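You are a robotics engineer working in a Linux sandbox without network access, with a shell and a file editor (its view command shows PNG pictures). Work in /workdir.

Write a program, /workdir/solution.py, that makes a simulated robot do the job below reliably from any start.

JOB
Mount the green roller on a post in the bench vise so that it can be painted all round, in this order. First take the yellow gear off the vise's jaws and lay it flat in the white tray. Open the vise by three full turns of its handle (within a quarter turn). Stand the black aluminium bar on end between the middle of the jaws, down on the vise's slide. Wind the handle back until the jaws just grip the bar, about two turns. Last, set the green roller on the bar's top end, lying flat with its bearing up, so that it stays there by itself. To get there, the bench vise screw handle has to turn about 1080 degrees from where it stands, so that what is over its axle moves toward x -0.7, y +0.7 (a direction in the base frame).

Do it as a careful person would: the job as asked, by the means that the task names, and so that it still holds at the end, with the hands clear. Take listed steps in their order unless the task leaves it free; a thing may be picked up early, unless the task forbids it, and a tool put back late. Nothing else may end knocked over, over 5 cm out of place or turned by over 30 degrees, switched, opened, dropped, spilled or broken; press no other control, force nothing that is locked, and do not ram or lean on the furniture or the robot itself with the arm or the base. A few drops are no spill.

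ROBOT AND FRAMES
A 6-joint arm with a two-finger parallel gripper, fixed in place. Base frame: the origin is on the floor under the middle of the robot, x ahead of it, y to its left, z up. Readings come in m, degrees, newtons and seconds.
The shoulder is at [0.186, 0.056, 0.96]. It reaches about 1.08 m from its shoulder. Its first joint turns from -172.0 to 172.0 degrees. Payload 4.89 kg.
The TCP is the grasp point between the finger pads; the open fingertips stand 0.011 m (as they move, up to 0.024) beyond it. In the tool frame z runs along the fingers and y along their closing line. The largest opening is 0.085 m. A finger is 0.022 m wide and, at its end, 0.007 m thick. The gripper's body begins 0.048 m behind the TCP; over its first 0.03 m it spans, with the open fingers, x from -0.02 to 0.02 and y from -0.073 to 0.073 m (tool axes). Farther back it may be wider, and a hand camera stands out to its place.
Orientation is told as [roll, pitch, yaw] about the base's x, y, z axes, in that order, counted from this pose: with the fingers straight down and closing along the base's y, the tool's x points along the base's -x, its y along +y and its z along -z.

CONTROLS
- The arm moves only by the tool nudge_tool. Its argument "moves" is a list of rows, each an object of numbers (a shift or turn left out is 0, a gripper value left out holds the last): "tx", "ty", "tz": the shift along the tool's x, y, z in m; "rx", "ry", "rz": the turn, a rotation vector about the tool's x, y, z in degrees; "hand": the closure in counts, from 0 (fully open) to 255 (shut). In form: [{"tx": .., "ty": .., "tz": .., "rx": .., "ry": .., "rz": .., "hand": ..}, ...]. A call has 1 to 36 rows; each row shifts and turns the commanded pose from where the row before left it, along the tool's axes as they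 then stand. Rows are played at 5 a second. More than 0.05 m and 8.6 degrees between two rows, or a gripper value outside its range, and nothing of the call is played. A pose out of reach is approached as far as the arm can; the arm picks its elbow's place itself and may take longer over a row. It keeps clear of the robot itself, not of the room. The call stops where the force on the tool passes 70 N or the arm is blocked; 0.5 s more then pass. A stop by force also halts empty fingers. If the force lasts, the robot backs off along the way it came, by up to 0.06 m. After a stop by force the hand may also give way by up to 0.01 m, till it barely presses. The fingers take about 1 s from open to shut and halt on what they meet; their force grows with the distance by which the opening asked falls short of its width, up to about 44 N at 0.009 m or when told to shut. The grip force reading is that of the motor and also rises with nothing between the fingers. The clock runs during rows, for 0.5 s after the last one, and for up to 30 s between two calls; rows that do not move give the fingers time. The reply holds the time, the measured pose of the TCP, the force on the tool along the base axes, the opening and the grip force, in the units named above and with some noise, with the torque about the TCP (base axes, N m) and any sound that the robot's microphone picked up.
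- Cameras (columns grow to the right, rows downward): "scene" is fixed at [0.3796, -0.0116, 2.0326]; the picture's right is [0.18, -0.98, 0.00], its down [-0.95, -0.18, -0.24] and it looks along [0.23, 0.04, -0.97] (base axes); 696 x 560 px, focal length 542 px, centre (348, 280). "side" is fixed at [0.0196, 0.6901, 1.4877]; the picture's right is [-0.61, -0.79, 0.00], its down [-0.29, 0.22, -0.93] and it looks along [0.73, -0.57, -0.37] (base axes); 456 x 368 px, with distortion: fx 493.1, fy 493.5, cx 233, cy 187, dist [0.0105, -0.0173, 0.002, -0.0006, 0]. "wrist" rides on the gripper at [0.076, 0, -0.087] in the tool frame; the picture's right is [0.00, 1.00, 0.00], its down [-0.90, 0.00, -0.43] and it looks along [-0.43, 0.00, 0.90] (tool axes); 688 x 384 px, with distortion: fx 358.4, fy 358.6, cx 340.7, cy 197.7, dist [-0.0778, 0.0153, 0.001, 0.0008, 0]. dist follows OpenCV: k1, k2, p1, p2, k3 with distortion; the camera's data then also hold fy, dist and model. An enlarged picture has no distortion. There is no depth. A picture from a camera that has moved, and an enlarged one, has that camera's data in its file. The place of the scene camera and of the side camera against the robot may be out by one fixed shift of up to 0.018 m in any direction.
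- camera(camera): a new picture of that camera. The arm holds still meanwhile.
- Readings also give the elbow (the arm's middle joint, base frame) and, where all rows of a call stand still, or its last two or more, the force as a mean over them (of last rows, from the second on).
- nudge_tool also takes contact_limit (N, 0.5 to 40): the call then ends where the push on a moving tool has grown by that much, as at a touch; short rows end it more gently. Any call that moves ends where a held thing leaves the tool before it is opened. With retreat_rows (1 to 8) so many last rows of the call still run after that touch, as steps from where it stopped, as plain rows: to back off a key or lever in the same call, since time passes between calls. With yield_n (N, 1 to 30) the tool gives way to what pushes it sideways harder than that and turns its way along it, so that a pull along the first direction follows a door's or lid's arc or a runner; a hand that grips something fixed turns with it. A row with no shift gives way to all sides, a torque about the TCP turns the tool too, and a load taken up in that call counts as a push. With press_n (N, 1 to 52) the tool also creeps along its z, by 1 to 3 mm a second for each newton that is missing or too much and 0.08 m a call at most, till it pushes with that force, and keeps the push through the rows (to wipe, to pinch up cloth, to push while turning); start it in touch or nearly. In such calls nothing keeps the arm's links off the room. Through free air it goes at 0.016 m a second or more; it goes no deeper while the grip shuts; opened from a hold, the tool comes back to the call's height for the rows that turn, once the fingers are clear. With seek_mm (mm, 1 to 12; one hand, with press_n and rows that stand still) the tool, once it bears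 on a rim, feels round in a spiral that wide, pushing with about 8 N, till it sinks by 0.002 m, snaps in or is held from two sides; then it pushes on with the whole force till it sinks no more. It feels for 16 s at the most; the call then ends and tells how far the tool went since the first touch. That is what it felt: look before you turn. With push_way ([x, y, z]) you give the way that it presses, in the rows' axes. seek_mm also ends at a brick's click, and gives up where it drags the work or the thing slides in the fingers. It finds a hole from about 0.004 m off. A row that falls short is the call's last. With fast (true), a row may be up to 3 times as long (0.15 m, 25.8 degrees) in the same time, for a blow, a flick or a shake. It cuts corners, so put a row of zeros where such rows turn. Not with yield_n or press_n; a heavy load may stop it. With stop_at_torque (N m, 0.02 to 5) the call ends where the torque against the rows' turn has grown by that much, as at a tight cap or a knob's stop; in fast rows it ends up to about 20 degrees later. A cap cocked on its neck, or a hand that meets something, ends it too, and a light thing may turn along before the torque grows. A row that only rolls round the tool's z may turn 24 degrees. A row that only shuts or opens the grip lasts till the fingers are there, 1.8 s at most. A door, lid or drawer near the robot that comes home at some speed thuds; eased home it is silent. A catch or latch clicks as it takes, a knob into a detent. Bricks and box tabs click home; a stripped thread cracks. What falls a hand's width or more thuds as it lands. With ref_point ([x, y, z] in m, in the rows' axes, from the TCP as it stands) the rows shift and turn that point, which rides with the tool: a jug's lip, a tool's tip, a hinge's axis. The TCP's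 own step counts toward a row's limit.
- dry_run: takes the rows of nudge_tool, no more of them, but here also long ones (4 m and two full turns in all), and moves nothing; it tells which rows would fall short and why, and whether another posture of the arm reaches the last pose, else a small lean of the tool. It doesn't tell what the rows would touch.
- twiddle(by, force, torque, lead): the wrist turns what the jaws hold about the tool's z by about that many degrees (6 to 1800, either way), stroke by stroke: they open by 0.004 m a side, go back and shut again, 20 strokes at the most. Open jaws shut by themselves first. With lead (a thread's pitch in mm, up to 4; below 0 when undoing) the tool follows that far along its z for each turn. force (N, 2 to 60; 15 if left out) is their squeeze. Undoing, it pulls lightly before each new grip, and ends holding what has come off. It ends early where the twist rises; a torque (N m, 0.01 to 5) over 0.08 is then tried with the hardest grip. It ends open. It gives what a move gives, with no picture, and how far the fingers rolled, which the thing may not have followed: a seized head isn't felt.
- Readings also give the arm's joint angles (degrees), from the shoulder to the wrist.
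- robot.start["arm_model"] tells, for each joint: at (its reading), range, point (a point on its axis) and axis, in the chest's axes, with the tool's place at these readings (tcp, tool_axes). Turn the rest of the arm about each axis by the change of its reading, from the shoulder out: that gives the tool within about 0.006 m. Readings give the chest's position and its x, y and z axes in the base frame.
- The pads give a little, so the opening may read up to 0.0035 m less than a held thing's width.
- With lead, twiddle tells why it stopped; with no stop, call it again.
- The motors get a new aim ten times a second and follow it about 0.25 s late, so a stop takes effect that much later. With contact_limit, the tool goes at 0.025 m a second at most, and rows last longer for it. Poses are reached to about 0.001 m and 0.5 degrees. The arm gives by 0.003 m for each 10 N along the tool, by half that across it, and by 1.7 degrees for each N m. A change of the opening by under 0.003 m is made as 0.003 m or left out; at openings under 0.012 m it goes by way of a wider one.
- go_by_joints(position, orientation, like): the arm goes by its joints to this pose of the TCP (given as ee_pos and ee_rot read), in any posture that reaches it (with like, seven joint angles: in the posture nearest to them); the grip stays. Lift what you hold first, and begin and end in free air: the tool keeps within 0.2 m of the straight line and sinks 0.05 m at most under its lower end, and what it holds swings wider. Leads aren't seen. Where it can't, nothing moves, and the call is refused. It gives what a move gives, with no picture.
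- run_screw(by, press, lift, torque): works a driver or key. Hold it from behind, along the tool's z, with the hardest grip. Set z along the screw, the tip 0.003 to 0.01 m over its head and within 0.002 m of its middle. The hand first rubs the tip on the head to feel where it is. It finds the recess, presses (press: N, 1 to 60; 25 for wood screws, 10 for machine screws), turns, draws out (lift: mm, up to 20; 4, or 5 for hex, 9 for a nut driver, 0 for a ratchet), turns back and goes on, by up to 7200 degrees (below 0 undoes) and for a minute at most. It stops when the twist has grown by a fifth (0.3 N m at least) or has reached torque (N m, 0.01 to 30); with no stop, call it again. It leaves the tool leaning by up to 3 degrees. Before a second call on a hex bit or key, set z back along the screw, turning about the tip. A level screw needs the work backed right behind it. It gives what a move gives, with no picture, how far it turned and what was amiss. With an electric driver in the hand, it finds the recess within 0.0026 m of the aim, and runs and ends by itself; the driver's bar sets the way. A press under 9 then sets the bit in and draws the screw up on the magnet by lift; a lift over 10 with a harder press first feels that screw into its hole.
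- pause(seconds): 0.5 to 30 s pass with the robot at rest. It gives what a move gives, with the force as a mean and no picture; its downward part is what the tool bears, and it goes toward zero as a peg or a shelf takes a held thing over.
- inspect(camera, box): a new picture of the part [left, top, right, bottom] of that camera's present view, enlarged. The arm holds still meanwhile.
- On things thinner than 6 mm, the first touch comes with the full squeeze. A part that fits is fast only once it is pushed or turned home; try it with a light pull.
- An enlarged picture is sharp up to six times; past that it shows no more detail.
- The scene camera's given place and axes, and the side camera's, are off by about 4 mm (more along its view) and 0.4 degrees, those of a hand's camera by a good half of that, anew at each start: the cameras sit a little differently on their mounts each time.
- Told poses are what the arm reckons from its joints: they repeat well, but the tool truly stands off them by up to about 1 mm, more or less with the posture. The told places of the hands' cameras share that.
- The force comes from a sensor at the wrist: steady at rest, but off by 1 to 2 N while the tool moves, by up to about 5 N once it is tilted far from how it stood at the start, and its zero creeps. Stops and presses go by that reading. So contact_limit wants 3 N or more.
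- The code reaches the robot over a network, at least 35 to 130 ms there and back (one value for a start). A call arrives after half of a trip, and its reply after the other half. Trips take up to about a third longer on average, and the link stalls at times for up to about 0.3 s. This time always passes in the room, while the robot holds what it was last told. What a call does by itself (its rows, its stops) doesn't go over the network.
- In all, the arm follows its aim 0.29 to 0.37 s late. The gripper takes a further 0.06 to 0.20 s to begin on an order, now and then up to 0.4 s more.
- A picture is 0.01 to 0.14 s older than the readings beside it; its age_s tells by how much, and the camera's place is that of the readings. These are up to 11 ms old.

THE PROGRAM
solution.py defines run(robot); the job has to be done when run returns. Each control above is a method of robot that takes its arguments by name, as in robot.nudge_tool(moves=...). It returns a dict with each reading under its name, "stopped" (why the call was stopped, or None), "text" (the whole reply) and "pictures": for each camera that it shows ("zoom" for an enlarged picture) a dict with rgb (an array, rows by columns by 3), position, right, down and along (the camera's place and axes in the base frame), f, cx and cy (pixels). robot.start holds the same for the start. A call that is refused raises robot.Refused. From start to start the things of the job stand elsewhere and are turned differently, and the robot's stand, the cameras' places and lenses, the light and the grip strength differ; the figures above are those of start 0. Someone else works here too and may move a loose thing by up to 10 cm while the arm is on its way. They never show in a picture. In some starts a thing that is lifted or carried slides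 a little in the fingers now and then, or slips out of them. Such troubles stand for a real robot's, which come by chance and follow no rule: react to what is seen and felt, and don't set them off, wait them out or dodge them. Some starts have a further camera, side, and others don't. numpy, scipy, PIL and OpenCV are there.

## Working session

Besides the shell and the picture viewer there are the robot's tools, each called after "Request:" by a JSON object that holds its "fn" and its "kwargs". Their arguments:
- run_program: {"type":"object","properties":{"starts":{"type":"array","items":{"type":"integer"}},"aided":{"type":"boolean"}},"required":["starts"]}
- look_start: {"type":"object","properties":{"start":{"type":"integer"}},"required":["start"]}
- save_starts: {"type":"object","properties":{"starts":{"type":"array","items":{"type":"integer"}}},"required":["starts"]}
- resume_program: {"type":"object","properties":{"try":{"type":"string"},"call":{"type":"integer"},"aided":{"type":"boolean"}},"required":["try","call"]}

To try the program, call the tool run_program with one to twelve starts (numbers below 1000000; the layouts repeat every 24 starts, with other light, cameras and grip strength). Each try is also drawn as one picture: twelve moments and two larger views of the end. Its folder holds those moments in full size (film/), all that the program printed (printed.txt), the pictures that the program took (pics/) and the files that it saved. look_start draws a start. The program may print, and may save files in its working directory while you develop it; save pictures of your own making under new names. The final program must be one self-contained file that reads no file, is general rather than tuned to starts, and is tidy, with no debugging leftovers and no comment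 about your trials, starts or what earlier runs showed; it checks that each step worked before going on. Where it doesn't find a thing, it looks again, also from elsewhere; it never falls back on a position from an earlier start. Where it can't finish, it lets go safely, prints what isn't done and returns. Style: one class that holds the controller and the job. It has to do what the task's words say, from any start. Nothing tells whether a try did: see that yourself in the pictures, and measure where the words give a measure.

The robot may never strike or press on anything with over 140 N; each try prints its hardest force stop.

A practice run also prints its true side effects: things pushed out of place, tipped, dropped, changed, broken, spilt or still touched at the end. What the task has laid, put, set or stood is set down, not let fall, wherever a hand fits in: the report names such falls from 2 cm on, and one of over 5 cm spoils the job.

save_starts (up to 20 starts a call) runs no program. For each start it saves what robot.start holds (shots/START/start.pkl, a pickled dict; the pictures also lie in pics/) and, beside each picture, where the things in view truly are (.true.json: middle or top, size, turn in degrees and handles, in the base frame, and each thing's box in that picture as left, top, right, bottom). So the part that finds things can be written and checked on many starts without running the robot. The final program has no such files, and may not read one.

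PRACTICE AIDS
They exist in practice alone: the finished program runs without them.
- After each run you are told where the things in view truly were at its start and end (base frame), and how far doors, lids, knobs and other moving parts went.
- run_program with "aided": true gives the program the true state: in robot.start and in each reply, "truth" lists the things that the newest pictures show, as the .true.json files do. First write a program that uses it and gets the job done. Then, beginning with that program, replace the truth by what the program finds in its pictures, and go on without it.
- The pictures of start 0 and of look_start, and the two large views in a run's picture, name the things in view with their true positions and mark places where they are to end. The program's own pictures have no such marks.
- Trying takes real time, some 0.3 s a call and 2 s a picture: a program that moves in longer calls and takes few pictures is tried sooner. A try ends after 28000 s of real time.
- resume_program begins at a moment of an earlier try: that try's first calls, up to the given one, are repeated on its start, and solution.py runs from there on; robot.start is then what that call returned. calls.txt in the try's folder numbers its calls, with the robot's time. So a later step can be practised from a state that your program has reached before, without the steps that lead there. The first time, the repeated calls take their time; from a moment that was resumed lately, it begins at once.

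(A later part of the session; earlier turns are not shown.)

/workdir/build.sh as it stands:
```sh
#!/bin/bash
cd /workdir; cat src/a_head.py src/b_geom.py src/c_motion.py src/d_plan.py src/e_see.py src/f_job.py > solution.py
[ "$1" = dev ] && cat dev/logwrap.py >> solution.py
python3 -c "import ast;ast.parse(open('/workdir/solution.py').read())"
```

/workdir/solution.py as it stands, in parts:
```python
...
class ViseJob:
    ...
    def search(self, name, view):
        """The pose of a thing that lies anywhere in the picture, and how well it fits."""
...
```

Request:
{"fn": "run_program", "kwargs": {"starts": [172,173,174,175,176,177,178,179,180,181,182,183]}}

```text
start 172: the program ran to its end; ended at 246 s after 107 calls; force stops 0; side effects: none; picture: runs/060_start172/film.png
truly, at the start (base frame, m): printed gear middle [0.474, -0.658, 1.051], turned -135.0 degrees; flake tray top [0.968, -0.16, 0.889], turned 152.0 degrees; bench vise screw handle middle [0.411, -0.713, 0.927], turned to 360.0 degrees (shut -1080.0, open 5400.0); profile offcut middle [0.673, -0.462, 0.895], turned 144.0 degrees; bench vise jaws top [0.468, -0.656, 0.977], turned -135.0 degrees; printed roller middle [0.82, -0.311, 0.893], turned -135.0 degrees
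truly, at the end (base frame, m): printed gear middle [0.968, -0.161, 0.898], turned -89.0 degrees; flake tray top [0.968, -0.16, 0.889], turned 152.0 degrees; bench vise screw handle middle [0.394, -0.7, 0.932], turned to 690.2 degrees (shut -1080.0, open 5400.0); profile offcut middle [0.465, -0.659, 1.025], turned 135.0 degrees; bench vise jaws top [0.468, -0.656, 0.977], turned -135.0 degrees; printed roller middle [0.464, -0.658, 1.093], turned -173.0 degrees; second printed roller bearing middle [0.464, -0.658, 1.104], slid to 0.0 (shut 0.0, open 0.006); green-trim printer print button middle [0.769, -0.739, 1.296], slid to -0.0 (shut 0.0, open 0.003); green-trim printer home button middle [0.788, -0.72, 1.296], slid to -0.0 (shut 0.0, open 0.003); bench vise jaw middle [0.485, -0.639, 0.965], slid to 0.0077 (shut -0.012, open 0.06); green-trim printer unload button middle [0.807, -0.701, 1.296], slid to -0.0 (shut 0.0, open 0.003); green-trim printer load button middle [0.827, -0.682, 1.296], slid to -0.0 (shut 0.0, open 0.003); green-trim printer heat button middle [0.846, -0.663, 1.296], slid to -0.0 (shut 0.0, open 0.003); green-trim printer print head middle [0.834, -0.628, 1.103], slid to 0.0 (shut -0.08, open 0.14); green-trim printer feed tube middle [0.874, -0.53, 1.244]; green-trim printer gantry middle [0.864, -0.629, 1.1], slid to -0.0 (shut -0.09, open 0.095)
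truly, parts that move: bench vise screw handle turns from -1080 (shut) to 5400 (open) degrees: 360 at the start, 360 to 1438.6 on the way, 690.2 at the end; bench vise jaw slides from -12 (shut) to 60 (open) mm: 4 at the start, 4 to 16 on the way, 7.7 at the end; green-trim printer print button slides from 0 (shut) to 3 (open) mm: -0 at the start, -0 to -0 on the way, -0 at the end; green-trim printer home button slides from 0 (shut) to 3 (open) mm: -0 at the start, -0 to -0 on the way, -0 at the end; green-trim printer unload button slides from 0 (shut) to 3 (open) mm: -0 at the start, -0 to -0 on the way, -0 at the end; green-trim printer print head slides from -80 (shut) to 140 (open) mm: 0 at the start, 0 to 0 on the way, 0 at the end; green-trim printer load button slides from 0 (shut) to 3 (open) mm: -0 at the start, -0 to -0 on the way, -0 at the end; green-trim printer heat button slides from 0 (shut) to 3 (open) mm: -0 at the start, -0 to -0 on the way, -0 at the end
The roller is mounted on the bar.

start 173: the program ran to its end; ended at 269 s after 103 calls; force stops 0; side effects: none; picture: runs/060_start173/film.png
truly, at the start (base frame, m): printed gear middle [0.37, -0.5, 1.051], turned 180.0 degrees; flake tray top [0.98, -0.505, 0.889], turned -90.0 degrees; bench vise screw handle middle [0.286, -0.495, 0.927], turned to 360.0 degrees (shut -1080.0, open 5400.0); profile offcut middle [0.77, -0.515, 0.895], turned -70.0 degrees; printed roller middle [0.86, -0.5, 0.893], turned 180.0 degrees
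truly, at the end (base frame, m): printed gear middle [0.965, -0.497, 0.898], turned 143.0 degrees; flake tray top [0.98, -0.505, 0.889], turned -90.0 degrees; bench vise screw handle middle [0.283, -0.474, 0.932], turned to 690.1 degrees (shut -1080.0, open 5400.0); profile offcut middle [0.363, -0.494, 1.025], turned -90.0 degrees; bench vise jaws top [0.367, -0.495, 0.977], turned 180.0 degrees; printed roller middle [0.362, -0.495, 1.093], turned 134.0 degrees; second printed roller bearing middle [0.362, -0.495, 1.104], slid to 0.0 (shut 0.0, open 0.006); bench vise jaw middle [0.39, -0.495, 0.965], slid to 0.0077 (shut -0.012, open 0.06); green-trim printer print button middle [0.521, -0.767, 1.296], slid to -0.0 (shut 0.0, open 0.003); green-trim printer home button middle [0.548, -0.767, 1.296], slid to -0.0 (shut 0.0, open 0.003); green-trim printer unload button middle [0.575, -0.767, 1.296], slid to -0.0 (shut 0.0, open 0.003); green-trim printer load button middle [0.602, -0.767, 1.296], slid to -0.0 (shut 0.0, open 0.003); green-trim printer heat button middle [0.629, -0.767, 1.296], slid to -0.0 (shut 0.0, open 0.003); green-trim printer print head middle [0.645, -0.734, 1.103], slid to 0.0 (shut -0.08, open 0.14); test cube middle [0.615, -0.675, 0.973], turned -170.0 degrees; green-trim printer power switch middle [0.426, -0.845, 0.96], turned to -12.0 degrees (shut -12.0, open 12.0)
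truly, parts that move: bench vise screw handle turns from -1080 (shut) to 5400 (open) degrees: 360 at the start, 360 to 1441.1 on the way, 690.1 at the end; bench vise jaw slides from -12 (shut) to 60 (open) mm: 4 at the start, 4 to 16 on the way, 7.7 at the end; green-trim printer print button slides from 0 (shut) to 3 (open) mm: -0 at the start, -0 to -0 on the way, -0 at the end; green-trim printer home button slides from 0 (shut) to 3 (open) mm: -0 at the start, -0 to -0 on the way, -0 at the end; green-trim printer unload button slides from 0 (shut) to 3 (open) mm: -0 at the start, -0 to -0 on the way, -0 at the end; green-trim printer print head slides from -80 (shut) to 140 (open) mm: 0 at the start, 0 to 0 on the way, 0 at the end; green-trim printer load button slides from 0 (shut) to 3 (open) mm: -0 at the start, -0 to -0 on the way, -0 at the end; green-trim printer heat button slides from 0 (shut) to 3 (open) mm: -0 at the start, -0 to -0 on the way, -0 at the end
The roller is mounted on the bar.

start 174: the program ran to its end; ended at 233 s after 101 calls; force stops 0; side effects: none; picture: runs/060_start174/film.png
truly, at the start (base frame, m): printed gear middle [0.545, -0.375, 1.051], turned -135.0 degrees; flake tray top [1.005, 0.089, 0.889], turned 119.0 degrees; bench vise screw handle middle [0.482, -0.43, 0.927], turned to 360.0 degrees (shut -1080.0, open 5400.0); profile offcut middle [0.799, -0.082, 0.895], turned -120.0 degrees; bench vise jaws top [0.539, -0.373, 0.977], turned -135.0 degrees; printed roller middle [0.891, -0.028, 0.893], turned -135.0 degrees; bench vise jaw middle [0.558, -0.354, 0.965], slid to 0.004 (shut -0.012, open 0.06)
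truly, at the end (base frame, m): printed gear middle [1.004, 0.089, 0.898], turned -142.0 degrees; flake tray top [1.005, 0.089, 0.889], turned 119.0 degrees; bench vise screw handle middle [0.465, -0.418, 0.932], turned to 690.9 degrees (shut -1080.0, open 5400.0); profile offcut middle [0.535, -0.375, 1.025], turned 135.0 degrees; printed roller middle [0.534, -0.375, 1.093], turned -172.0 degrees; second printed roller bearing middle [0.534, -0.375, 1.104], slid to 0.0 (shut 0.0, open 0.006); green-trim printer print button middle [0.84, -0.456, 1.296], slid to -0.0 (shut 0.0, open 0.003); green-trim printer home button middle [0.859, -0.437, 1.296], slid to -0.0 (shut 0.0, open 0.003); bench vise jaw middle [0.556, -0.357, 0.965], slid to 0.0077 (shut -0.012, open 0.06); green-trim printer unload button middle [0.878, -0.418, 1.296], slid to -0.0 (shut 0.0, open 0.003); green-trim printer load button middle [0.897, -0.399, 1.296], slid to -0.0 (shut 0.0, open 0.003); green-trim printer heat button middle [0.916, -0.38, 1.296], slid to -0.0 (shut 0.0, open 0.003); green-trim printer print head middle [0.904, -0.346, 1.103], slid to 0.0 (shut -0.08, open 0.14); green-trim printer feed tube middle [0.945, -0.247, 1.244]; green-trim printer gantry middle [0.934, -0.346, 1.1], slid to -0.0 (shut -0.09, open 0.095); test cube middle [0.842, -0.325, 0.973], turned -125.0 degrees
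truly, parts that move: bench vise screw handle turns from -1080 (shut) to 5400 (open) degrees: 360 at the start, 360 to 1438.7 on the way, 690.9 at the end; bench vise jaw slides from -12 (shut) to 60 (open) mm: 4 at the start, 4 to 16 on the way, 7.7 at the end; green-trim printer print button slides from 0 (shut) to 3 (open) mm: -0 at the start, -0 to -0 on the way, -0 at the end; green-trim printer home button slides from 0 (shut) to 3 (open) mm: -0 at the start, -0 to -0 on the way, -0 at the end; green-trim printer unload button slides from 0 (shut) to 3 (open) mm: -0 at the start, -0 to -0 on the way, -0 at the end; green-trim printer print head slides from -80 (shut) to 140 (open) mm: 0 at the start, 0 to 0 on the way, 0 at the end; green-trim printer load button slides from 0 (shut) to 3 (open) mm: -0 at the start, -0 to -0 on the way, -0 at the end; green-trim printer heat button slides from 0 (shut) to 3 (open) mm: -0 at the start, -0 to -0 on the way, -0 at the end
The roller is mounted on the bar.

start 175: the program ran to its end; ended at 287 s after 119 calls; force stops 0; side effects: none; picture: runs/060_start175/film.png
truly, at the start (base frame, m): printed gear middle [0.6, 0.27, 1.051], turned -90.0 degrees; flake tray top [0.6, 0.874, 0.889], turned 167.0 degrees; bench vise screw handle middle [0.595, 0.186, 0.927], turned to 360.0 degrees (shut -1080.0, open 5400.0); profile offcut middle [0.562, 0.628, 0.895], turned -110.0 degrees; bench vise jaws top [0.595, 0.267, 0.977], turned -90.0 degrees; printed roller middle [0.6, 0.76, 0.893], turned -90.0 degrees; bench vise jaw middle [0.595, 0.294, 0.965], slid to 0.004 (shut -0.012, open 0.06)
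truly, at the end (base frame, m): printed gear middle [0.601, 0.874, 0.898], turned -89.0 degrees; flake tray top [0.6, 0.874, 0.889], turned 167.0 degrees; bench vise screw handle middle [0.574, 0.183, 0.932], turned to 691.0 degrees (shut -1080.0, open 5400.0); profile offcut middle [0.594, 0.263, 1.025], turned -180.0 degrees; bench vise jaws top [0.595, 0.267, 0.977], turned -90.0 degrees; printed roller middle [0.594, 0.262, 1.093], turned -132.0 degrees; second printed roller bearing middle [0.594, 0.262, 1.104], slid to 0.0 (shut 0.0, open 0.006); bench vise jaw middle [0.595, 0.29, 0.965], slid to 0.0077 (shut -0.012, open 0.06); green-trim printer print button middle [0.867, 0.421, 1.296], slid to -0.0 (shut 0.0, open 0.003); green-trim printer home button middle [0.867, 0.448, 1.296], slid to -0.0 (shut 0.0, open 0.003); green-trim printer unload button middle [0.867, 0.475, 1.296], slid to -0.0 (shut 0.0, open 0.003); green-trim printer load button middle [0.867, 0.502, 1.296], slid to -0.0 (shut 0.0, open 0.003); green-trim printer heat button middle [0.867, 0.529, 1.296], slid to -0.0 (shut 0.0, open 0.003); green-trim printer print head middle [0.834, 0.545, 1.103], slid to 0.0 (shut -0.08, open 0.14); test cube middle [0.775, 0.515, 0.973], turned -80.0 degrees; green-trim printer gantry middle [0.856, 0.565, 1.1], slid to -0.0 (shut -0.09, open 0.095)
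truly, parts that move: bench vise screw handle turns from -1080 (shut) to 5400 (open) degrees: 360 at the start, 360 to 1437.9 on the way, 691 at the end; bench vise jaw slides from -12 (shut) to 60 (open) mm: 4 at the start, 4 to 16 on the way, 7.7 at the end; green-trim printer print button slides from 0 (shut) to 3 (open) mm: -0 at the start, -0 to -0 on the way, -0 at the end; green-trim printer home button slides from 0 (shut) to 3 (open) mm: -0 at the start, -0 to -0 on the way, -0 at the end; green-trim printer unload button slides from 0 (shut) to 3 (open) mm: -0 at the start, -0 to -0 on the way, -0 at the end; green-trim printer print head slides from -80 (shut) to 140 (open) mm: 0 at the start, 0 to 0 on the way, 0 at the end; green-trim printer load button slides from 0 (shut) to 3 (open) mm: -0 at the start, -0 to -0 on the way, -0 at the end; green-trim printer heat button slides from 0 (shut) to 3 (open) mm: -0 at the start, -0 to -0 on the way, -0 at the end
The roller is mounted on the bar.

start 176: the program ran to its end; ended at 346 s after 153 calls; force stops 0; side effects: none; picture: runs/060_start176/film.png
truly, at the start (base frame, m): printed gear middle [0.55, 0.32, 1.051], turned -90.0 degrees; flake tray top [0.555, 0.93, 0.889], turned 0.0 degrees; bench vise screw handle middle [0.545, 0.236, 0.927], turned to 360.0 degrees (shut -1080.0, open 5400.0); profile offcut middle [0.597, 0.571, 0.895], turned 94.0 degrees; bench vise jaws top [0.545, 0.317, 0.977], turned -90.0 degrees; printed roller middle [0.55, 0.81, 0.893], turned -90.0 degrees; bench vise jaw middle [0.545, 0.344, 0.965], slid to 0.004 (shut -0.012, open 0.06)
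truly, at the end (base frame, m): printed gear middle [0.556, 0.932, 0.898], turned -13.0 degrees; flake tray top [0.555, 0.93, 0.889], turned 0.0 degrees; bench vise screw handle middle [0.523, 0.233, 0.932], turned to 690.1 degrees (shut -1080.0, open 5400.0); profile offcut middle [0.545, 0.313, 1.025], turned 0.0 degrees; bench vise jaws top [0.545, 0.317, 0.977], turned -90.0 degrees; printed roller middle [0.545, 0.314, 1.093], turned -111.0 degrees; second printed roller bearing middle [0.545, 0.314, 1.104], slid to 0.0 (shut 0.0, open 0.006); bench vise jaw middle [0.545, 0.34, 0.965], slid to 0.0077 (shut -0.012, open 0.06); green-trim printer print button middle [0.817, 0.471, 1.296], slid to -0.0 (shut 0.0, open 0.003); green-trim printer home button middle [0.817, 0.498, 1.296], slid to -0.0 (shut 0.0, open 0.003); green-trim printer unload button middle [0.817, 0.525, 1.296], slid to -0.0 (shut 0.0, open 0.003); green-trim printer load button middle [0.817, 0.552, 1.296], slid to -0.0 (shut 0.0, open 0.003); green-trim printer heat button middle [0.817, 0.579, 1.296], slid to -0.0 (shut 0.0, open 0.003)
truly, parts that move: bench vise screw handle turns from -1080 (shut) to 5400 (open) degrees: 360 at the start, 360 to 1437.9 on the way, 690.1 at the end; bench vise jaw slides from -12 (shut) to 60 (open) mm: 4 at the start, 4 to 16 on the way, 7.7 at the end; green-trim printer print button slides from 0 (shut) to 3 (open) mm: -0 at the start, -0 to -0 on the way, -0 at the end; green-trim printer home button slides from 0 (shut) to 3 (open) mm: -0 at the start, -0 to -0 on the way, -0 at the end; green-trim printer unload button slides from 0 (shut) to 3 (open) mm: -0 at the start, -0 to -0 on the way, -0 at the end; green-trim printer print head slides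 from -80 (shut) to 140 (open) mm: 0 at the start, 0 to 0 on the way, 0 at the end; green-trim printer load button slides from 0 (shut) to 3 (open) mm: -0 at the start, -0 to -0 on the way, -0 at the end; green-trim printer heat button slides from 0 (shut) to 3 (open) mm: -0 at the start, -0 to -0 on the way, -0 at the end
The roller is mounted on the bar.

start 177: the program ran to its end; ended at 283 s after 117 calls; force stops 0; side effects: none; picture: runs/060_start177/film.png
truly, at the start (base frame, m): printed gear middle [0.544, -0.445, 1.051], turned -135.0 degrees; flake tray top [1.0, -0.006, 0.889], turned 134.0 degrees; bench vise screw handle middle [0.482, -0.501, 0.927], turned to 360.0 degrees (shut -1080.0, open 5400.0); profile offcut middle [0.833, -0.222, 0.895], turned -145.0 degrees; bench vise jaws top [0.539, -0.444, 0.977], turned -135.0 degrees; printed roller middle [0.891, -0.099, 0.893], turned -135.0 degrees
truly, at the end (base frame, m): printed gear middle [1.0, -0.007, 0.898], turned -75.0 degrees; flake tray top [1.0, -0.006, 0.889], turned 133.0 degrees; bench vise screw handle middle [0.462, -0.486, 0.934], turned to 685.2 degrees (shut -1080.0, open 5400.0); profile offcut middle [0.536, -0.446, 1.025], turned -45.0 degrees; printed roller middle [0.536, -0.446, 1.093], turned -172.0 degrees; second printed roller bearing middle [0.536, -0.446, 1.104], slid to 0.0 (shut 0.0, open 0.006); green-trim printer print button middle [0.84, -0.527, 1.296], slid to -0.0 (shut 0.0, open 0.003); green-trim printer home button middle [0.859, -0.508, 1.296], slid to -0.0 (shut 0.0, open 0.003); bench vise jaw middle [0.556, -0.427, 0.965], slid to 0.0076 (shut -0.012, open 0.06); green-trim printer unload button middle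 [0.878, -0.489, 1.296], slid to -0.0 (shut 0.0, open 0.003); green-trim printer load button middle [0.897, -0.47, 1.296], slid to -0.0 (shut 0.0, open 0.003); green-trim printer heat button middle [0.916, -0.451, 1.296], slid to -0.0 (shut 0.0, open 0.003); green-trim printer print head middle [0.904, -0.416, 1.103], slid to 0.0 (shut -0.08, open 0.14); green-trim printer feed tube middle [0.945, -0.318, 1.244]; green-trim printer gantry middle [0.934, -0.417, 1.1], slid to -0.0 (shut -0.09, open 0.095); test cube middle [0.841, -0.396, 0.973], turned -125.0 degrees
truly, parts that move: bench vise screw handle turns from -1080 (shut) to 5400 (open) degrees: 360 at the start, 360 to 1438.4 on the way, 685.2 at the end; bench vise jaw slides from -12 (shut) to 60 (open) mm: 4 at the start, 4 to 16 on the way, 7.6 at the end; green-trim printer print button slides from 0 (shut) to 3 (open) mm: -0 at the start, -0 to -0 on the way, -0 at the end; green-trim printer home button slides from 0 (shut) to 3 (open) mm: -0 at the start, -0 to -0 on the way, -0 at the end; green-trim printer unload button slides from 0 (shut) to 3 (open) mm: -0 at the start, -0 to -0 on the way, -0 at the end; green-trim printer print head slides from -80 (shut) to 140 (open) mm: 0 at the start, 0 to 0 on the way, 0 at the end; green-trim printer load button slides from 0 (shut) to 3 (open) mm: -0 at the start, -0 to -0 on the way, -0 at the end; green-trim printer heat button slides from 0 (shut) to 3 (open) mm: -0 at the start, -0 to -0 on the way, -0 at the end
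The roller is mounted on the bar.

start 178: the program ran to its end; ended at 257 s after 115 calls; force stops 0; side effects: none; picture: runs/060_start178/film.png
truly, at the start (base frame, m): printed gear middle [0.445, 0.615, 1.051], turned -45.0 degrees; flake tray top [0.017, 1.05, 0.889], turned 45.0 degrees; bench vise screw handle middle [0.501, 0.553, 0.927], turned to 360.0 degrees (shut -1080.0, open 5400.0); profile offcut middle [0.205, 0.916, 0.895], turned 149.0 degrees; bench vise jaws top [0.444, 0.61, 0.977], turned -45.0 degrees; printed roller middle [0.099, 0.962, 0.893], turned -45.0 degrees
truly, at the end (base frame, m): printed gear middle [0.018, 1.052, 0.898], turned -22.0 degrees; flake tray top [0.017, 1.05, 0.889], turned 45.0 degrees; bench vise screw handle middle [0.489, 0.536, 0.932], turned to 691.3 degrees (shut -1080.0, open 5400.0); profile offcut middle [0.447, 0.607, 1.025], turned 45.0 degrees; bench vise jaws top [0.444, 0.61, 0.977], turned -45.0 degrees; printed roller middle [0.447, 0.607, 1.093], turned -53.0 degrees; second printed roller bearing middle [0.447, 0.607, 1.104], slid to 0.0 (shut 0.0, open 0.006); bench vise jaw middle [0.427, 0.626, 0.965], slid to 0.0077 (shut -0.012, open 0.06); green-trim printer print button middle [0.527, 0.911, 1.296], slid to -0.0 (shut 0.0, open 0.003); green-trim printer home button middle [0.508, 0.93, 1.296], slid to -0.0 (shut 0.0, open 0.003); green-trim printer unload button middle [0.489, 0.949, 1.296], slid to -0.0 (shut 0.0, open 0.003); green-trim printer load button middle [0.47, 0.968, 1.296], slid to -0.0 (shut 0.0, open 0.003); green-trim printer heat button middle [0.451, 0.987, 1.296], slid to -0.0 (shut 0.0, open 0.003); green-trim printer print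 head middle [0.416, 0.975, 1.103], slid to 0.0 (shut -0.08, open 0.14); test cube middle [0.396, 0.912, 0.973], turned -35.0 degrees
truly, parts that move: bench vise screw handle turns from -1080 (shut) to 5400 (open) degrees: 360 at the start, 360 to 1438.9 on the way, 691.3 at the end; bench vise jaw slides from -12 (shut) to 60 (open) mm: 4 at the start, 4 to 16 on the way, 7.7 at the end; green-trim printer print button slides from 0 (shut) to 3 (open) mm: -0 at the start, -0 to -0 on the way, -0 at the end; green-trim printer home button slides from 0 (shut) to 3 (open) mm: -0 at the start, -0 to -0 on the way, -0 at the end; green-trim printer unload button slides from 0 (shut) to 3 (open) mm: -0 at the start, -0 to -0 on the way, -0 at the end; green-trim printer print head slides from -80 (shut) to 140 (open) mm: 0 at the start, 0 to 0 on the way, 0 at the end; green-trim printer load button slides from 0 (shut) to 3 (open) mm: -0 at the start, -0 to -0 on the way, -0 at the end; green-trim printer heat button slides from 0 (shut) to 3 (open) mm: -0 at the start, -0 to -0 on the way, -0 at the end
The roller is mounted on the bar.

start 179: the program ran to its end; ended at 319 s after 140 calls; force stops 0; side effects: none; picture: runs/060_start179/film.png
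truly, at the start (base frame, m): printed gear middle [0.615, -0.445, 1.051], turned -135.0 degrees; flake tray top [1.044, -0.008, 0.889], turned 47.0 degrees; bench vise screw handle middle [0.553, -0.501, 0.927], turned to 360.0 degrees (shut -1080.0, open 5400.0); profile offcut middle [0.827, -0.242, 0.895], turned 166.0 degrees; printed roller middle [0.962, -0.099, 0.893], turned -135.0 degrees
truly, at the end (base frame, m): printed gear middle [1.046, -0.009, 0.898], turned -82.0 degrees; flake tray top [1.044, -0.008, 0.889], turned 47.0 degrees; bench vise screw handle middle [0.536, -0.489, 0.932], turned to 691.6 degrees (shut -1080.0, open 5400.0); profile offcut middle [0.606, -0.446, 1.025], turned 135.0 degrees; printed roller middle [0.606, -0.445, 1.093], turned -170.0 degrees; second printed roller bearing middle [0.606, -0.445, 1.104], slid to 0.0 (shut 0.0, open 0.006); green-trim printer print button middle [0.911, -0.527, 1.296], slid to -0.0 (shut 0.0, open 0.003); bench vise jaw middle [0.626, -0.427, 0.965], slid to 0.0077 (shut -0.012, open 0.06); green-trim printer home button middle [0.93, -0.508, 1.296], slid to -0.0 (shut 0.0, open 0.003); green-trim printer unload button middle [0.949, -0.489, 1.296], slid to -0.0 (shut 0.0, open 0.003); green-trim printer load button middle [0.968, -0.47, 1.296], slid to -0.0 (shut 0.0, open 0.003); green-trim printer heat button middle [0.987, -0.451, 1.296], slid to -0.0 (shut 0.0, open 0.003); green-trim printer print head middle [0.975, -0.416, 1.103], slid to 0.0 (shut -0.08, open 0.14); green-trim printer feed tube middle [1.015, -0.318, 1.244]; green-trim printer gantry middle [1.005, -0.417, 1.1], slid to -0.0 (shut -0.09, open 0.095); test cube middle [0.912, -0.396, 0.973], turned -125.0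 degrees
truly, parts that move: bench vise screw handle turns from -1080 (shut) to 5400 (open) degrees: 360 at the start, 360 to 1439.3 on the way, 691.6 at the end; bench vise jaw slides from -12 (shut) to 60 (open) mm: 4 at the start, 4 to 16 on the way, 7.7 at the end; green-trim printer print button slides from 0 (shut) to 3 (open) mm: -0 at the start, -0 to -0 on the way, -0 at the end; green-trim printer home button slides from 0 (shut) to 3 (open) mm: -0 at the start, -0 to -0 on the way, -0 at the end; green-trim printer unload button slides from 0 (shut) to 3 (open) mm: -0 at the start, -0 to -0 on the way, -0 at the end; green-trim printer print head slides from -80 (shut) to 140 (open) mm: 0 at the start, 0 to 0 on the way, 0 at the end; green-trim printer load button slides from 0 (shut) to 3 (open) mm: -0 at the start, -0 to -0 on the way, -0 at the end; green-trim printer heat button slides from 0 (shut) to 3 (open) mm: -0 at the start, -0 to -0 on the way, -0 at the end
The roller is mounted on the bar.

start 180: the program ran to its end; ended at 338 s after 154 calls; force stops 0; side effects: none; picture: runs/060_start180/film.png
truly, at the start (base frame, m): printed gear middle [0.27, -0.5, 1.051], turned 180.0 degrees; flake tray top [0.88, -0.505, 0.889], turned -90.0 degrees; bench vise screw handle middle [0.186, -0.495, 0.927], turned to 360.0 degrees (shut -1080.0, open 5400.0); profile offcut middle [0.522, -0.524, 0.895], turned 146.0 degrees; bench vise jaws top [0.267, -0.495, 0.977], turned 180.0 degrees; printed roller middle [0.76, -0.5, 0.893], turned 180.0 degrees; bench vise jaw middle [0.294, -0.495, 0.965], slid to 0.004 (shut -0.012, open 0.06)
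truly, at the end (base frame, m): printed gear middle [0.88, -0.507, 0.898], turned -129.0 degrees; flake tray top [0.88, -0.505, 0.889], turned -90.0 degrees; bench vise screw handle middle [0.183, -0.474, 0.932], turned to 691.0 degrees (shut -1080.0, open 5400.0); profile offcut middle [0.263, -0.495, 1.025], turned 90.0 degrees; bench vise jaws top [0.267, -0.495, 0.977], turned 180.0 degrees; printed roller middle [0.264, -0.496, 1.093], turned 142.0 degrees; second printed roller bearing middle [0.264, -0.496, 1.104], slid to 0.0 (shut 0.0, open 0.006); bench vise jaw middle [0.29, -0.495, 0.965], slid to 0.0077 (shut -0.012, open 0.06); green-trim printer print button middle [0.421, -0.767, 1.296], slid to -0.0 (shut 0.0, open 0.003); green-trim printer home button middle [0.448, -0.767, 1.296], slid to -0.0 (shut 0.0, open 0.003); green-trim printer unload button middle [0.475, -0.767, 1.296], slid to -0.0 (shut 0.0, open 0.003); green-trim printer load button middle [0.502, -0.767, 1.296], slid to -0.0 (shut 0.0, open 0.003); green-trim printer heat button middle [0.529, -0.767, 1.296], slid to -0.0 (shut 0.0, open 0.003); green-trim printer print head middle [0.545, -0.734, 1.103], slid to 0.0 (shut -0.08, open 0.14); test cube middle [0.515, -0.675, 0.973], turned -170.0 degrees; green-trim printer gantry middle [0.565, -0.756, 1.1], slid to -0.0 (shut -0.09, open 0.095)
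truly, parts that move: bench vise screw handle turns from -1080 (shut) to 5400 (open) degrees: 360 at the start, 360 to 1441 on the way, 691 at the end; bench vise jaw slides from -12 (shut) to 60 (open) mm: 4 at the start, 4 to 16 on the way, 7.7 at the end; green-trim printer print button slides from 0 (shut) to 3 (open) mm: -0 at the start, -0 to -0 on the way, -0 at the end; green-trim printer home button slides from 0 (shut) to 3 (open) mm: -0 at the start, -0 to -0 on the way, -0 at the end; green-trim printer unload button slides from 0 (shut) to 3 (open) mm: -0 at the start, -0 to -0 on the way, -0 at the end; green-trim printer print head slides from -80 (shut) to 140 (open) mm: 0 at the start, 0 to 0 on the way, 0 at the end; green-trim printer load button slides from 0 (shut) to 3 (open) mm: -0 at the start, -0 to -0 on the way, -0 at the end; green-trim printer heat button slides from 0 (shut) to 3 (open) mm: -0 at the start, -0 to -0 on the way, -0 at the end
The roller is mounted on the bar.

start 181: the program ran to its end; ended at 242 s after 103 calls; force stops 0; side effects: none; picture: runs/060_start181/film.png
truly, at the start (base frame, m): printed gear middle [0.615, -0.092, 1.051], turned -135.0 degrees; flake tray top [1.05, 0.336, 0.889], turned -45.0 degrees; bench vise screw handle middle [0.553, -0.147, 0.927], turned to 360.0 degrees (shut -1080.0, open 5400.0); profile offcut middle [0.817, 0.135, 0.895], turned 85.0 degrees; bench vise jaws top [0.61, -0.09, 0.977], turned -135.0 degrees; printed roller middle [0.962, 0.255, 0.893], turned -135.0 degrees; bench vise jaw middle [0.629, -0.071, 0.965], slid to 0.004 (shut -0.012, open 0.06)
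truly, at the end (base frame, m): printed gear middle [1.05, 0.335, 0.898], turned 150.0 degrees; flake tray top [1.05, 0.336, 0.889], turned -45.0 degrees; bench vise screw handle middle [0.533, -0.132, 0.934], turned to 685.3 degrees (shut -1080.0, open 5400.0); profile offcut middle [0.607, -0.093, 1.025], turned 135.0 degrees; bench vise jaws top [0.61, -0.09, 0.977], turned -135.0 degrees; printed roller middle [0.608, -0.093, 1.093], turned 165.0 degrees; second printed roller bearing middle [0.608, -0.093, 1.104], slid to 0.0 (shut 0.0, open 0.006); bench vise jaw middle [0.626, -0.074, 0.965], slid to 0.0076 (shut -0.012, open 0.06); green-trim printer print button middle [0.911, -0.174, 1.296], slid to -0.0 (shut 0.0, open 0.003); green-trim printer home button middle [0.93, -0.154, 1.296], slid to -0.0 (shut 0.0, open 0.003); green-trim printer unload button middle [0.949, -0.135, 1.296], slid to -0.0 (shut 0.0, open 0.003); green-trim printer load button middle [0.968, -0.116, 1.296], slid to -0.0 (shut 0.0, open 0.003); green-trim printer heat button middle [0.987, -0.097, 1.296], slid to -0.0 (shut 0.0, open 0.003); green-trim printer print head middle [0.975, -0.063, 1.103], slid to 0.0 (shut -0.08, open 0.14); test cube middle [0.912, -0.042, 0.973], turned -125.0 degrees; green-trim printer gantry middle [1.005, -0.063, 1.1], slid to -0.0 (shut -0.09, open 0.095)
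truly, parts that move: bench vise screw handle turns from -1080 (shut) to 5400 (open) degrees: 360 at the start, 360 to 1439.1 on the way, 685.3 at the end; bench vise jaw slides from -12 (shut) to 60 (open) mm: 4 at the start, 4 to 16 on the way, 7.6 at the end; green-trim printer print button slides from 0 (shut) to 3 (open) mm: -0 at the start, -0 to -0 on the way, -0 at the end; green-trim printer home button slides from 0 (shut) to 3 (open) mm: -0 at the start, -0 to -0 on the way, -0 at the end; green-trim printer unload button slides from 0 (shut) to 3 (open) mm: -0 at the start, -0 to -0 on the way, -0 at the end; green-trim printer print head slides from -80 (shut) to 140 (open) mm: 0 at the start, 0 to 0 on the way, 0 at the end; green-trim printer load button slides from 0 (shut) to 3 (open) mm: -0 at the start, -0 to -0 on the way, -0 at the end; green-trim printer heat button slides from 0 (shut) to 3 (open) mm: -0 at the start, -0 to -0 on the way, -0 at the end
The roller is mounted on the bar.

start 182: the program ran to its end; ended at 243 s after 107 calls; force stops 0; side effects: none; picture: runs/060_start182/film.png
truly, at the start (base frame, m): printed gear middle [0.615, -0.163, 1.051], turned -135.0 degrees; flake tray top [1.05, 0.265, 0.889], turned -45.0 degrees; bench vise screw handle middle [0.553, -0.218, 0.927], turned to 360.0 degrees (shut -1080.0, open 5400.0); profile offcut middle [0.871, 0.043, 0.895], turned -166.0 degrees; printed roller middle [0.962, 0.184, 0.893], turned -135.0 degrees
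truly, at the end (base frame, m): printed gear middle [1.05, 0.265, 0.898], turned -166.0 degrees; flake tray top [1.05, 0.265, 0.889], turned -45.0 degrees; bench vise screw handle middle [0.535, -0.205, 0.932], turned to 690.5 degrees (shut -1080.0, open 5400.0); profile offcut middle [0.603, -0.16, 1.025], turned -45.0 degrees; printed roller middle [0.604, -0.16, 1.093], turned -164.0 degrees; second printed roller bearing middle [0.604, -0.16, 1.104], slid to 0.0 (shut 0.0, open 0.006); bench vise jaw middle [0.626, -0.144, 0.965], slid to 0.0077 (shut -0.012, open 0.06); green-trim printer print button middle [0.911, -0.244, 1.296], slid to -0.0 (shut 0.0, open 0.003); green-trim printer home button middle [0.93, -0.225, 1.296], slid to -0.0 (shut 0.0, open 0.003); green-trim printer unload button middle [0.949, -0.206, 1.296], slid to -0.0 (shut 0.0, open 0.003); green-trim printer load button middle [0.968, -0.187, 1.296], slid to -0.0 (shut 0.0, open 0.003); green-trim printer heat button middle [0.987, -0.168, 1.296], slid to -0.0 (shut 0.0, open 0.003); green-trim printer print head middle [0.975, -0.133, 1.103], slid to 0.0 (shut -0.08, open 0.14); test cube middle [0.912, -0.113, 0.973], turned -125.0 degrees; green-trim printer gantry middle [1.005, -0.134, 1.1], slid to -0.0 (shut -0.09, open 0.095); green-trim printer power switch middle [0.899, -0.367, 0.96], turned to -12.0 degrees (shut -12.0, open 12.0)
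truly, parts that move: bench vise screw handle turns from -1080 (shut) to 5400 (open) degrees: 360 at the start, 360 to 1438 on the way, 690.5 at the end; bench vise jaw slides from -12 (shut) to 60 (open) mm: 4 at the start, 4 to 16 on the way, 7.7 at the end; green-trim printer print button slides from 0 (shut) to 3 (open) mm: -0 at the start, -0 to -0 on the way, -0 at the end; green-trim printer home button slides from 0 (shut) to 3 (open) mm: -0 at the start, -0 to -0 on the way, -0 at the end; green-trim printer print head slides from -80 (shut) to 140 (open) mm: 0 at the start, 0 to 0 on the way, 0 at the end; green-trim printer unload button slides from 0 (shut) to 3 (open) mm: -0 at the start, -0 to -0 on the way, -0 at the end; green-trim printer load button slides from 0 (shut) to 3 (open) mm: -0 at the start, -0 to -0 on the way, -0 at the end; green-trim printer heat button slides from 0 (shut) to 3 (open) mm: -0 at the start, -0 to -0 on the way, -0 at the end
The roller is mounted on the bar.

start 183: the program ran to its end; ended at 267 s after 113 calls; force stops 0; side effects: none; picture: runs/060_start183/film.png
truly, at the start (base frame, m): printed gear middle [0.6, 0.27, 1.051], turned -90.0 degrees; flake tray top [0.605, 0.88, 0.889], turned 0.0 degrees; bench vise screw handle middle [0.595, 0.186, 0.927], turned to 360.0 degrees (shut -1080.0, open 5400.0); profile offcut middle [0.58, 0.524, 0.895], turned -53.0 degrees; bench vise jaws top [0.595, 0.267, 0.977], turned -90.0 degrees; printed roller middle [0.6, 0.76, 0.893], turned -90.0 degrees; bench vise jaw middle [0.595, 0.294, 0.965], slid to 0.004 (shut -0.012, open 0.06)
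truly, at the end (base frame, m): printed gear middle [0.606, 0.879, 0.898], turned -150.0 degrees; flake tray top [0.605, 0.88, 0.889], turned 0.0 degrees; bench vise screw handle middle [0.575, 0.183, 0.932], turned to 691.7 degrees (shut -1080.0, open 5400.0); profile offcut middle [0.59, 0.263, 1.025], turned -180.0 degrees; printed roller middle [0.591, 0.264, 1.093], turned 177.0 degrees; second printed roller bearing middle [0.591, 0.264, 1.104], slid to 0.0 (shut 0.0, open 0.006); green-trim printer print button middle [0.867, 0.421, 1.296], slid to -0.0 (shut 0.0, open 0.003); bench vise jaw middle [0.595, 0.29, 0.965], slid to 0.0077 (shut -0.012, open 0.06); green-trim printer home button middle [0.867, 0.448, 1.296], slid to -0.0 (shut 0.0, open 0.003); green-trim printer unload button middle [0.867, 0.475, 1.296], slid to -0.0 (shut 0.0, open 0.003); green-trim printer load button middle [0.867, 0.502, 1.296], slid to -0.0 (shut 0.0, open 0.003); green-trim printer heat button middle [0.867, 0.529, 1.296], slid to -0.0 (shut 0.0, open 0.003); green-trim printer print head middle [0.834, 0.545, 1.103], slid to 0.0 (shut -0.08, open 0.14); green-trim printer feed tube middle [0.793, 0.643, 1.244]; green-trim printer gantry middle [0.856, 0.565, 1.1], slid to -0.0 (shut -0.09, open 0.095); test cube middle [0.775, 0.515, 0.973], turned -80.0 degrees
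truly, parts that move: bench vise screw handle turns from -1080 (shut) to 5400 (open) degrees: 360 at the start, 360 to 1439.7 on the way, 691.7 at the end; bench vise jaw slides from -12 (shut) to 60 (open) mm: 4 at the start, 4 to 16 on the way, 7.7 at the end; green-trim printer print button slides from 0 (shut) to 3 (open) mm: -0 at the start, -0 to -0 on the way, -0 at the end; green-trim printer home button slides from 0 (shut) to 3 (open) mm: -0 at the start, -0 to -0 on the way, -0 at the end; green-trim printer unload button slides from 0 (shut) to 3 (open) mm: -0 at the start, -0 to -0 on the way, -0 at the end; green-trim printer print head slides from -80 (shut) to 140 (open) mm: 0 at the start, 0 to 0 on the way, 0 at the end; green-trim printer load button slides from 0 (shut) to 3 (open) mm: -0 at the start, -0 to -0 on the way, -0 at the end; green-trim printer heat button slides from 0 (shut) to 3 (open) mm: -0 at the start, -0 to -0 on the way, -0 at the end
The roller is mounted on the bar.
```

```bash
cd /workdir; python3 dev/brief.py 060; ./build.sh; awk 'length>120' solution.py | wc -l; python3 -m pyflakes solution.py 2>&1 | head; python3 - <<'E'
import ast,re
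s=open('/workdir/solution.py').read(); t=ast.parse(s)
c=[n for n in t.body if isinstance(n,ast.ClassDef)][0]
names=[]
for n in c.body:
    if isinstance(n,ast.FunctionDef):
        names.append(n.name)
        used={x.id for x in ast.walk(n) if isinstance(x,ast.Name) and isinstance(x.ctx,ast.Load)}
        for a in n.args.args:
            if a.arg not in used and a.arg!='self': print('unused arg',n.name,a.arg)
        for x in ast.walk(n):
            if isinstance(x,ast.Name) and isinstance(x.ctx,ast.Store) and x.id not in used and x.id!='_': print('unused var',n.name,x.id)
    elif isinstance(n,ast.Assign):
        names+= [x.id for x in ast.walk(n.targets[0]) if isinstance(x,ast.Name)]
for n in names:
    if len(re.findall(r'\b'+n+r'\b',s))<2: print('unused',n)
print([l for l in s.split('\n') if re.search(r'\bopen\(|trial|\bstart \d|layout|debug|TODO',l)])
E
grep -n "#" solution.py | grep -v "# ---" | cut -c1-150
```

```text
== 172 cal 0.54 err -0.1,0.9,-0.2 dz-0.1 gap17.5 gap29.0 dz-0.1 post0.55 post0.56 dz0.5 
     push -0.9 1.1 0.7 1.5 1.3 0.5 1.9 2.7 3.0
== 173 cal 0.54 err -0.3,0.2,-0.3 dz0.0 gap17.3 gap29.1 dz0.1 post0.55 post0.48 dz0.4 
     push -0.3 0.8 1.2 1.1 1.8 2.0 1.5 2.3 3.0
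== 174 cal 0.60 err -0.1,0.7,-0.3 dz0.4 gap17.4 gap29.0 dz0.2 post0.58 post0.62 dz0.5 
     push 0.5 1.5 1.2 1.4 2.2 2.4 2.5 2.8 3.3
== 175 cal 0.47 err -0.2,-0.9,-0.5 dz0.6 gap17.2 gap28.9 slid dz-2.3 dz-1.1 post0.47 post0.55 dz0.4 
     push 1.6 1.3 2.0 2.1 1.0 2.7 3.1 3.8 3.9
== 176 cal 0.43 err -0.4,2.1,-0.6 dz0.7 gap17.2 gap28.8 dz1.0 slid dz-0.6 dz1.1 post0.43 post0.46 LOST#125 dz0.2 
     push 0.2 1.7 1.1 2.3 0.0 2.4 2.5 2.7 3.4
== 177 cal 0.61 err -0.3,0.4,-0.3 dz0.0 gap17.5 gap29.0 dz1.0 dz-0.6 post0.61 post0.60 dz0.3 
     push 1.0 0.0 -0.5 0.2 1.2 2.4 2.2 0.8 0.8 3.3 6.4
== 178 cal 0.56 err -0.5,0.4,-0.4 dz0.7 gap17.4 gap29.0 dz-0.1 dz0.5 post0.55 post0.55 dz-0.0 
     push -0.2 0.9 0.9 1.3 2.4 1.6 2.7 3.4 2.5
== 179 cal 0.56 err 0.2,0.3,-0.4 LOST#21 dz0.2 gap17.3 gap28.9 dz0.2 post0.50 post0.57 LOST#114 dz-0.8 
     push 1.6 1.0 0.5 2.4 2.2 2.1 3.1 3.6 2.8
== 180 cal 0.60 err -0.2,-0.1,-0.4 dz0.2 gap17.4 gap28.8 dz0.1 LOST#66 slid dz-1.8 MOVED-bar dz1.9 post0.54 post0.47 dz0.6 
     push 1.4 0.0 1.2 2.3 2.5 2.9 2.4 3.4 4.2
== 181 cal 0.43 err -0.4,0.7,-0.4 dz0.8 gap17.3 gap29.1 dz0.5 post0.52 post0.53 dz-0.2 
     push 0.7 0.8 1.2 -0.1 2.0 1.2 0.5 2.4 1.3 3.4
== 182 cal 0.50 err -0.1,1.2,-0.4 dz4.6 gap17.2 gap29.1 slid dz5.3 post0.48 post0.52 dz-0.1 
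     push -0.2 0.6 -0.3 1.6 0.5 2.1 2.4 2.5 3.1
== 183 cal 0.43 err 0.2,-0.2,0.1 dz0.3 gap17.2 gap29.1 slid dz0.1 post0.50 post0.56 MOVED-roller dz-0.3 
     push -0.8 1.7 0.6 1.6 1.0 2.5 2.8 3.1 3.3
0
python3.13: No module named pyflakes
unused __init__
[]
19:    # The arm.
28:    # The vise and the things.
40:    # What stands fixed round the vise, as (name, lowest corner, highest corner).
63:    # The parts that the screw moves, with x counted from the moving jaw's face.
76:        self.vise = np.eye(4)       # the vise frame in the base frame
77:        self.first_gap = 0.016      # between the jaws, before the handle is turned
78:        self.handle_angle = 0.0     # from hanging down, rising as the vise opens
79:        self.style = None           # how the hand stands to push the handle round
80:        self.things = {}            # name: pose of the middle of its underside (bar: of its middle)
81:        self.held = None            # (name, its pose in the tool frame)
82:        self.upset = set()          # the names of things that may no longer lie level
83:        self.gear_on_hub = False    # whether the gear lies upside down
84:        self.post = None            # the middle of the bar's top end, once it stands
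85:        self.vantages = []          # where the tool has stood for a look
86:        self.mounts = {"wrist": np.eye(4), "scene": np.eye(4)}      # corrections of the cameras' told poses
```

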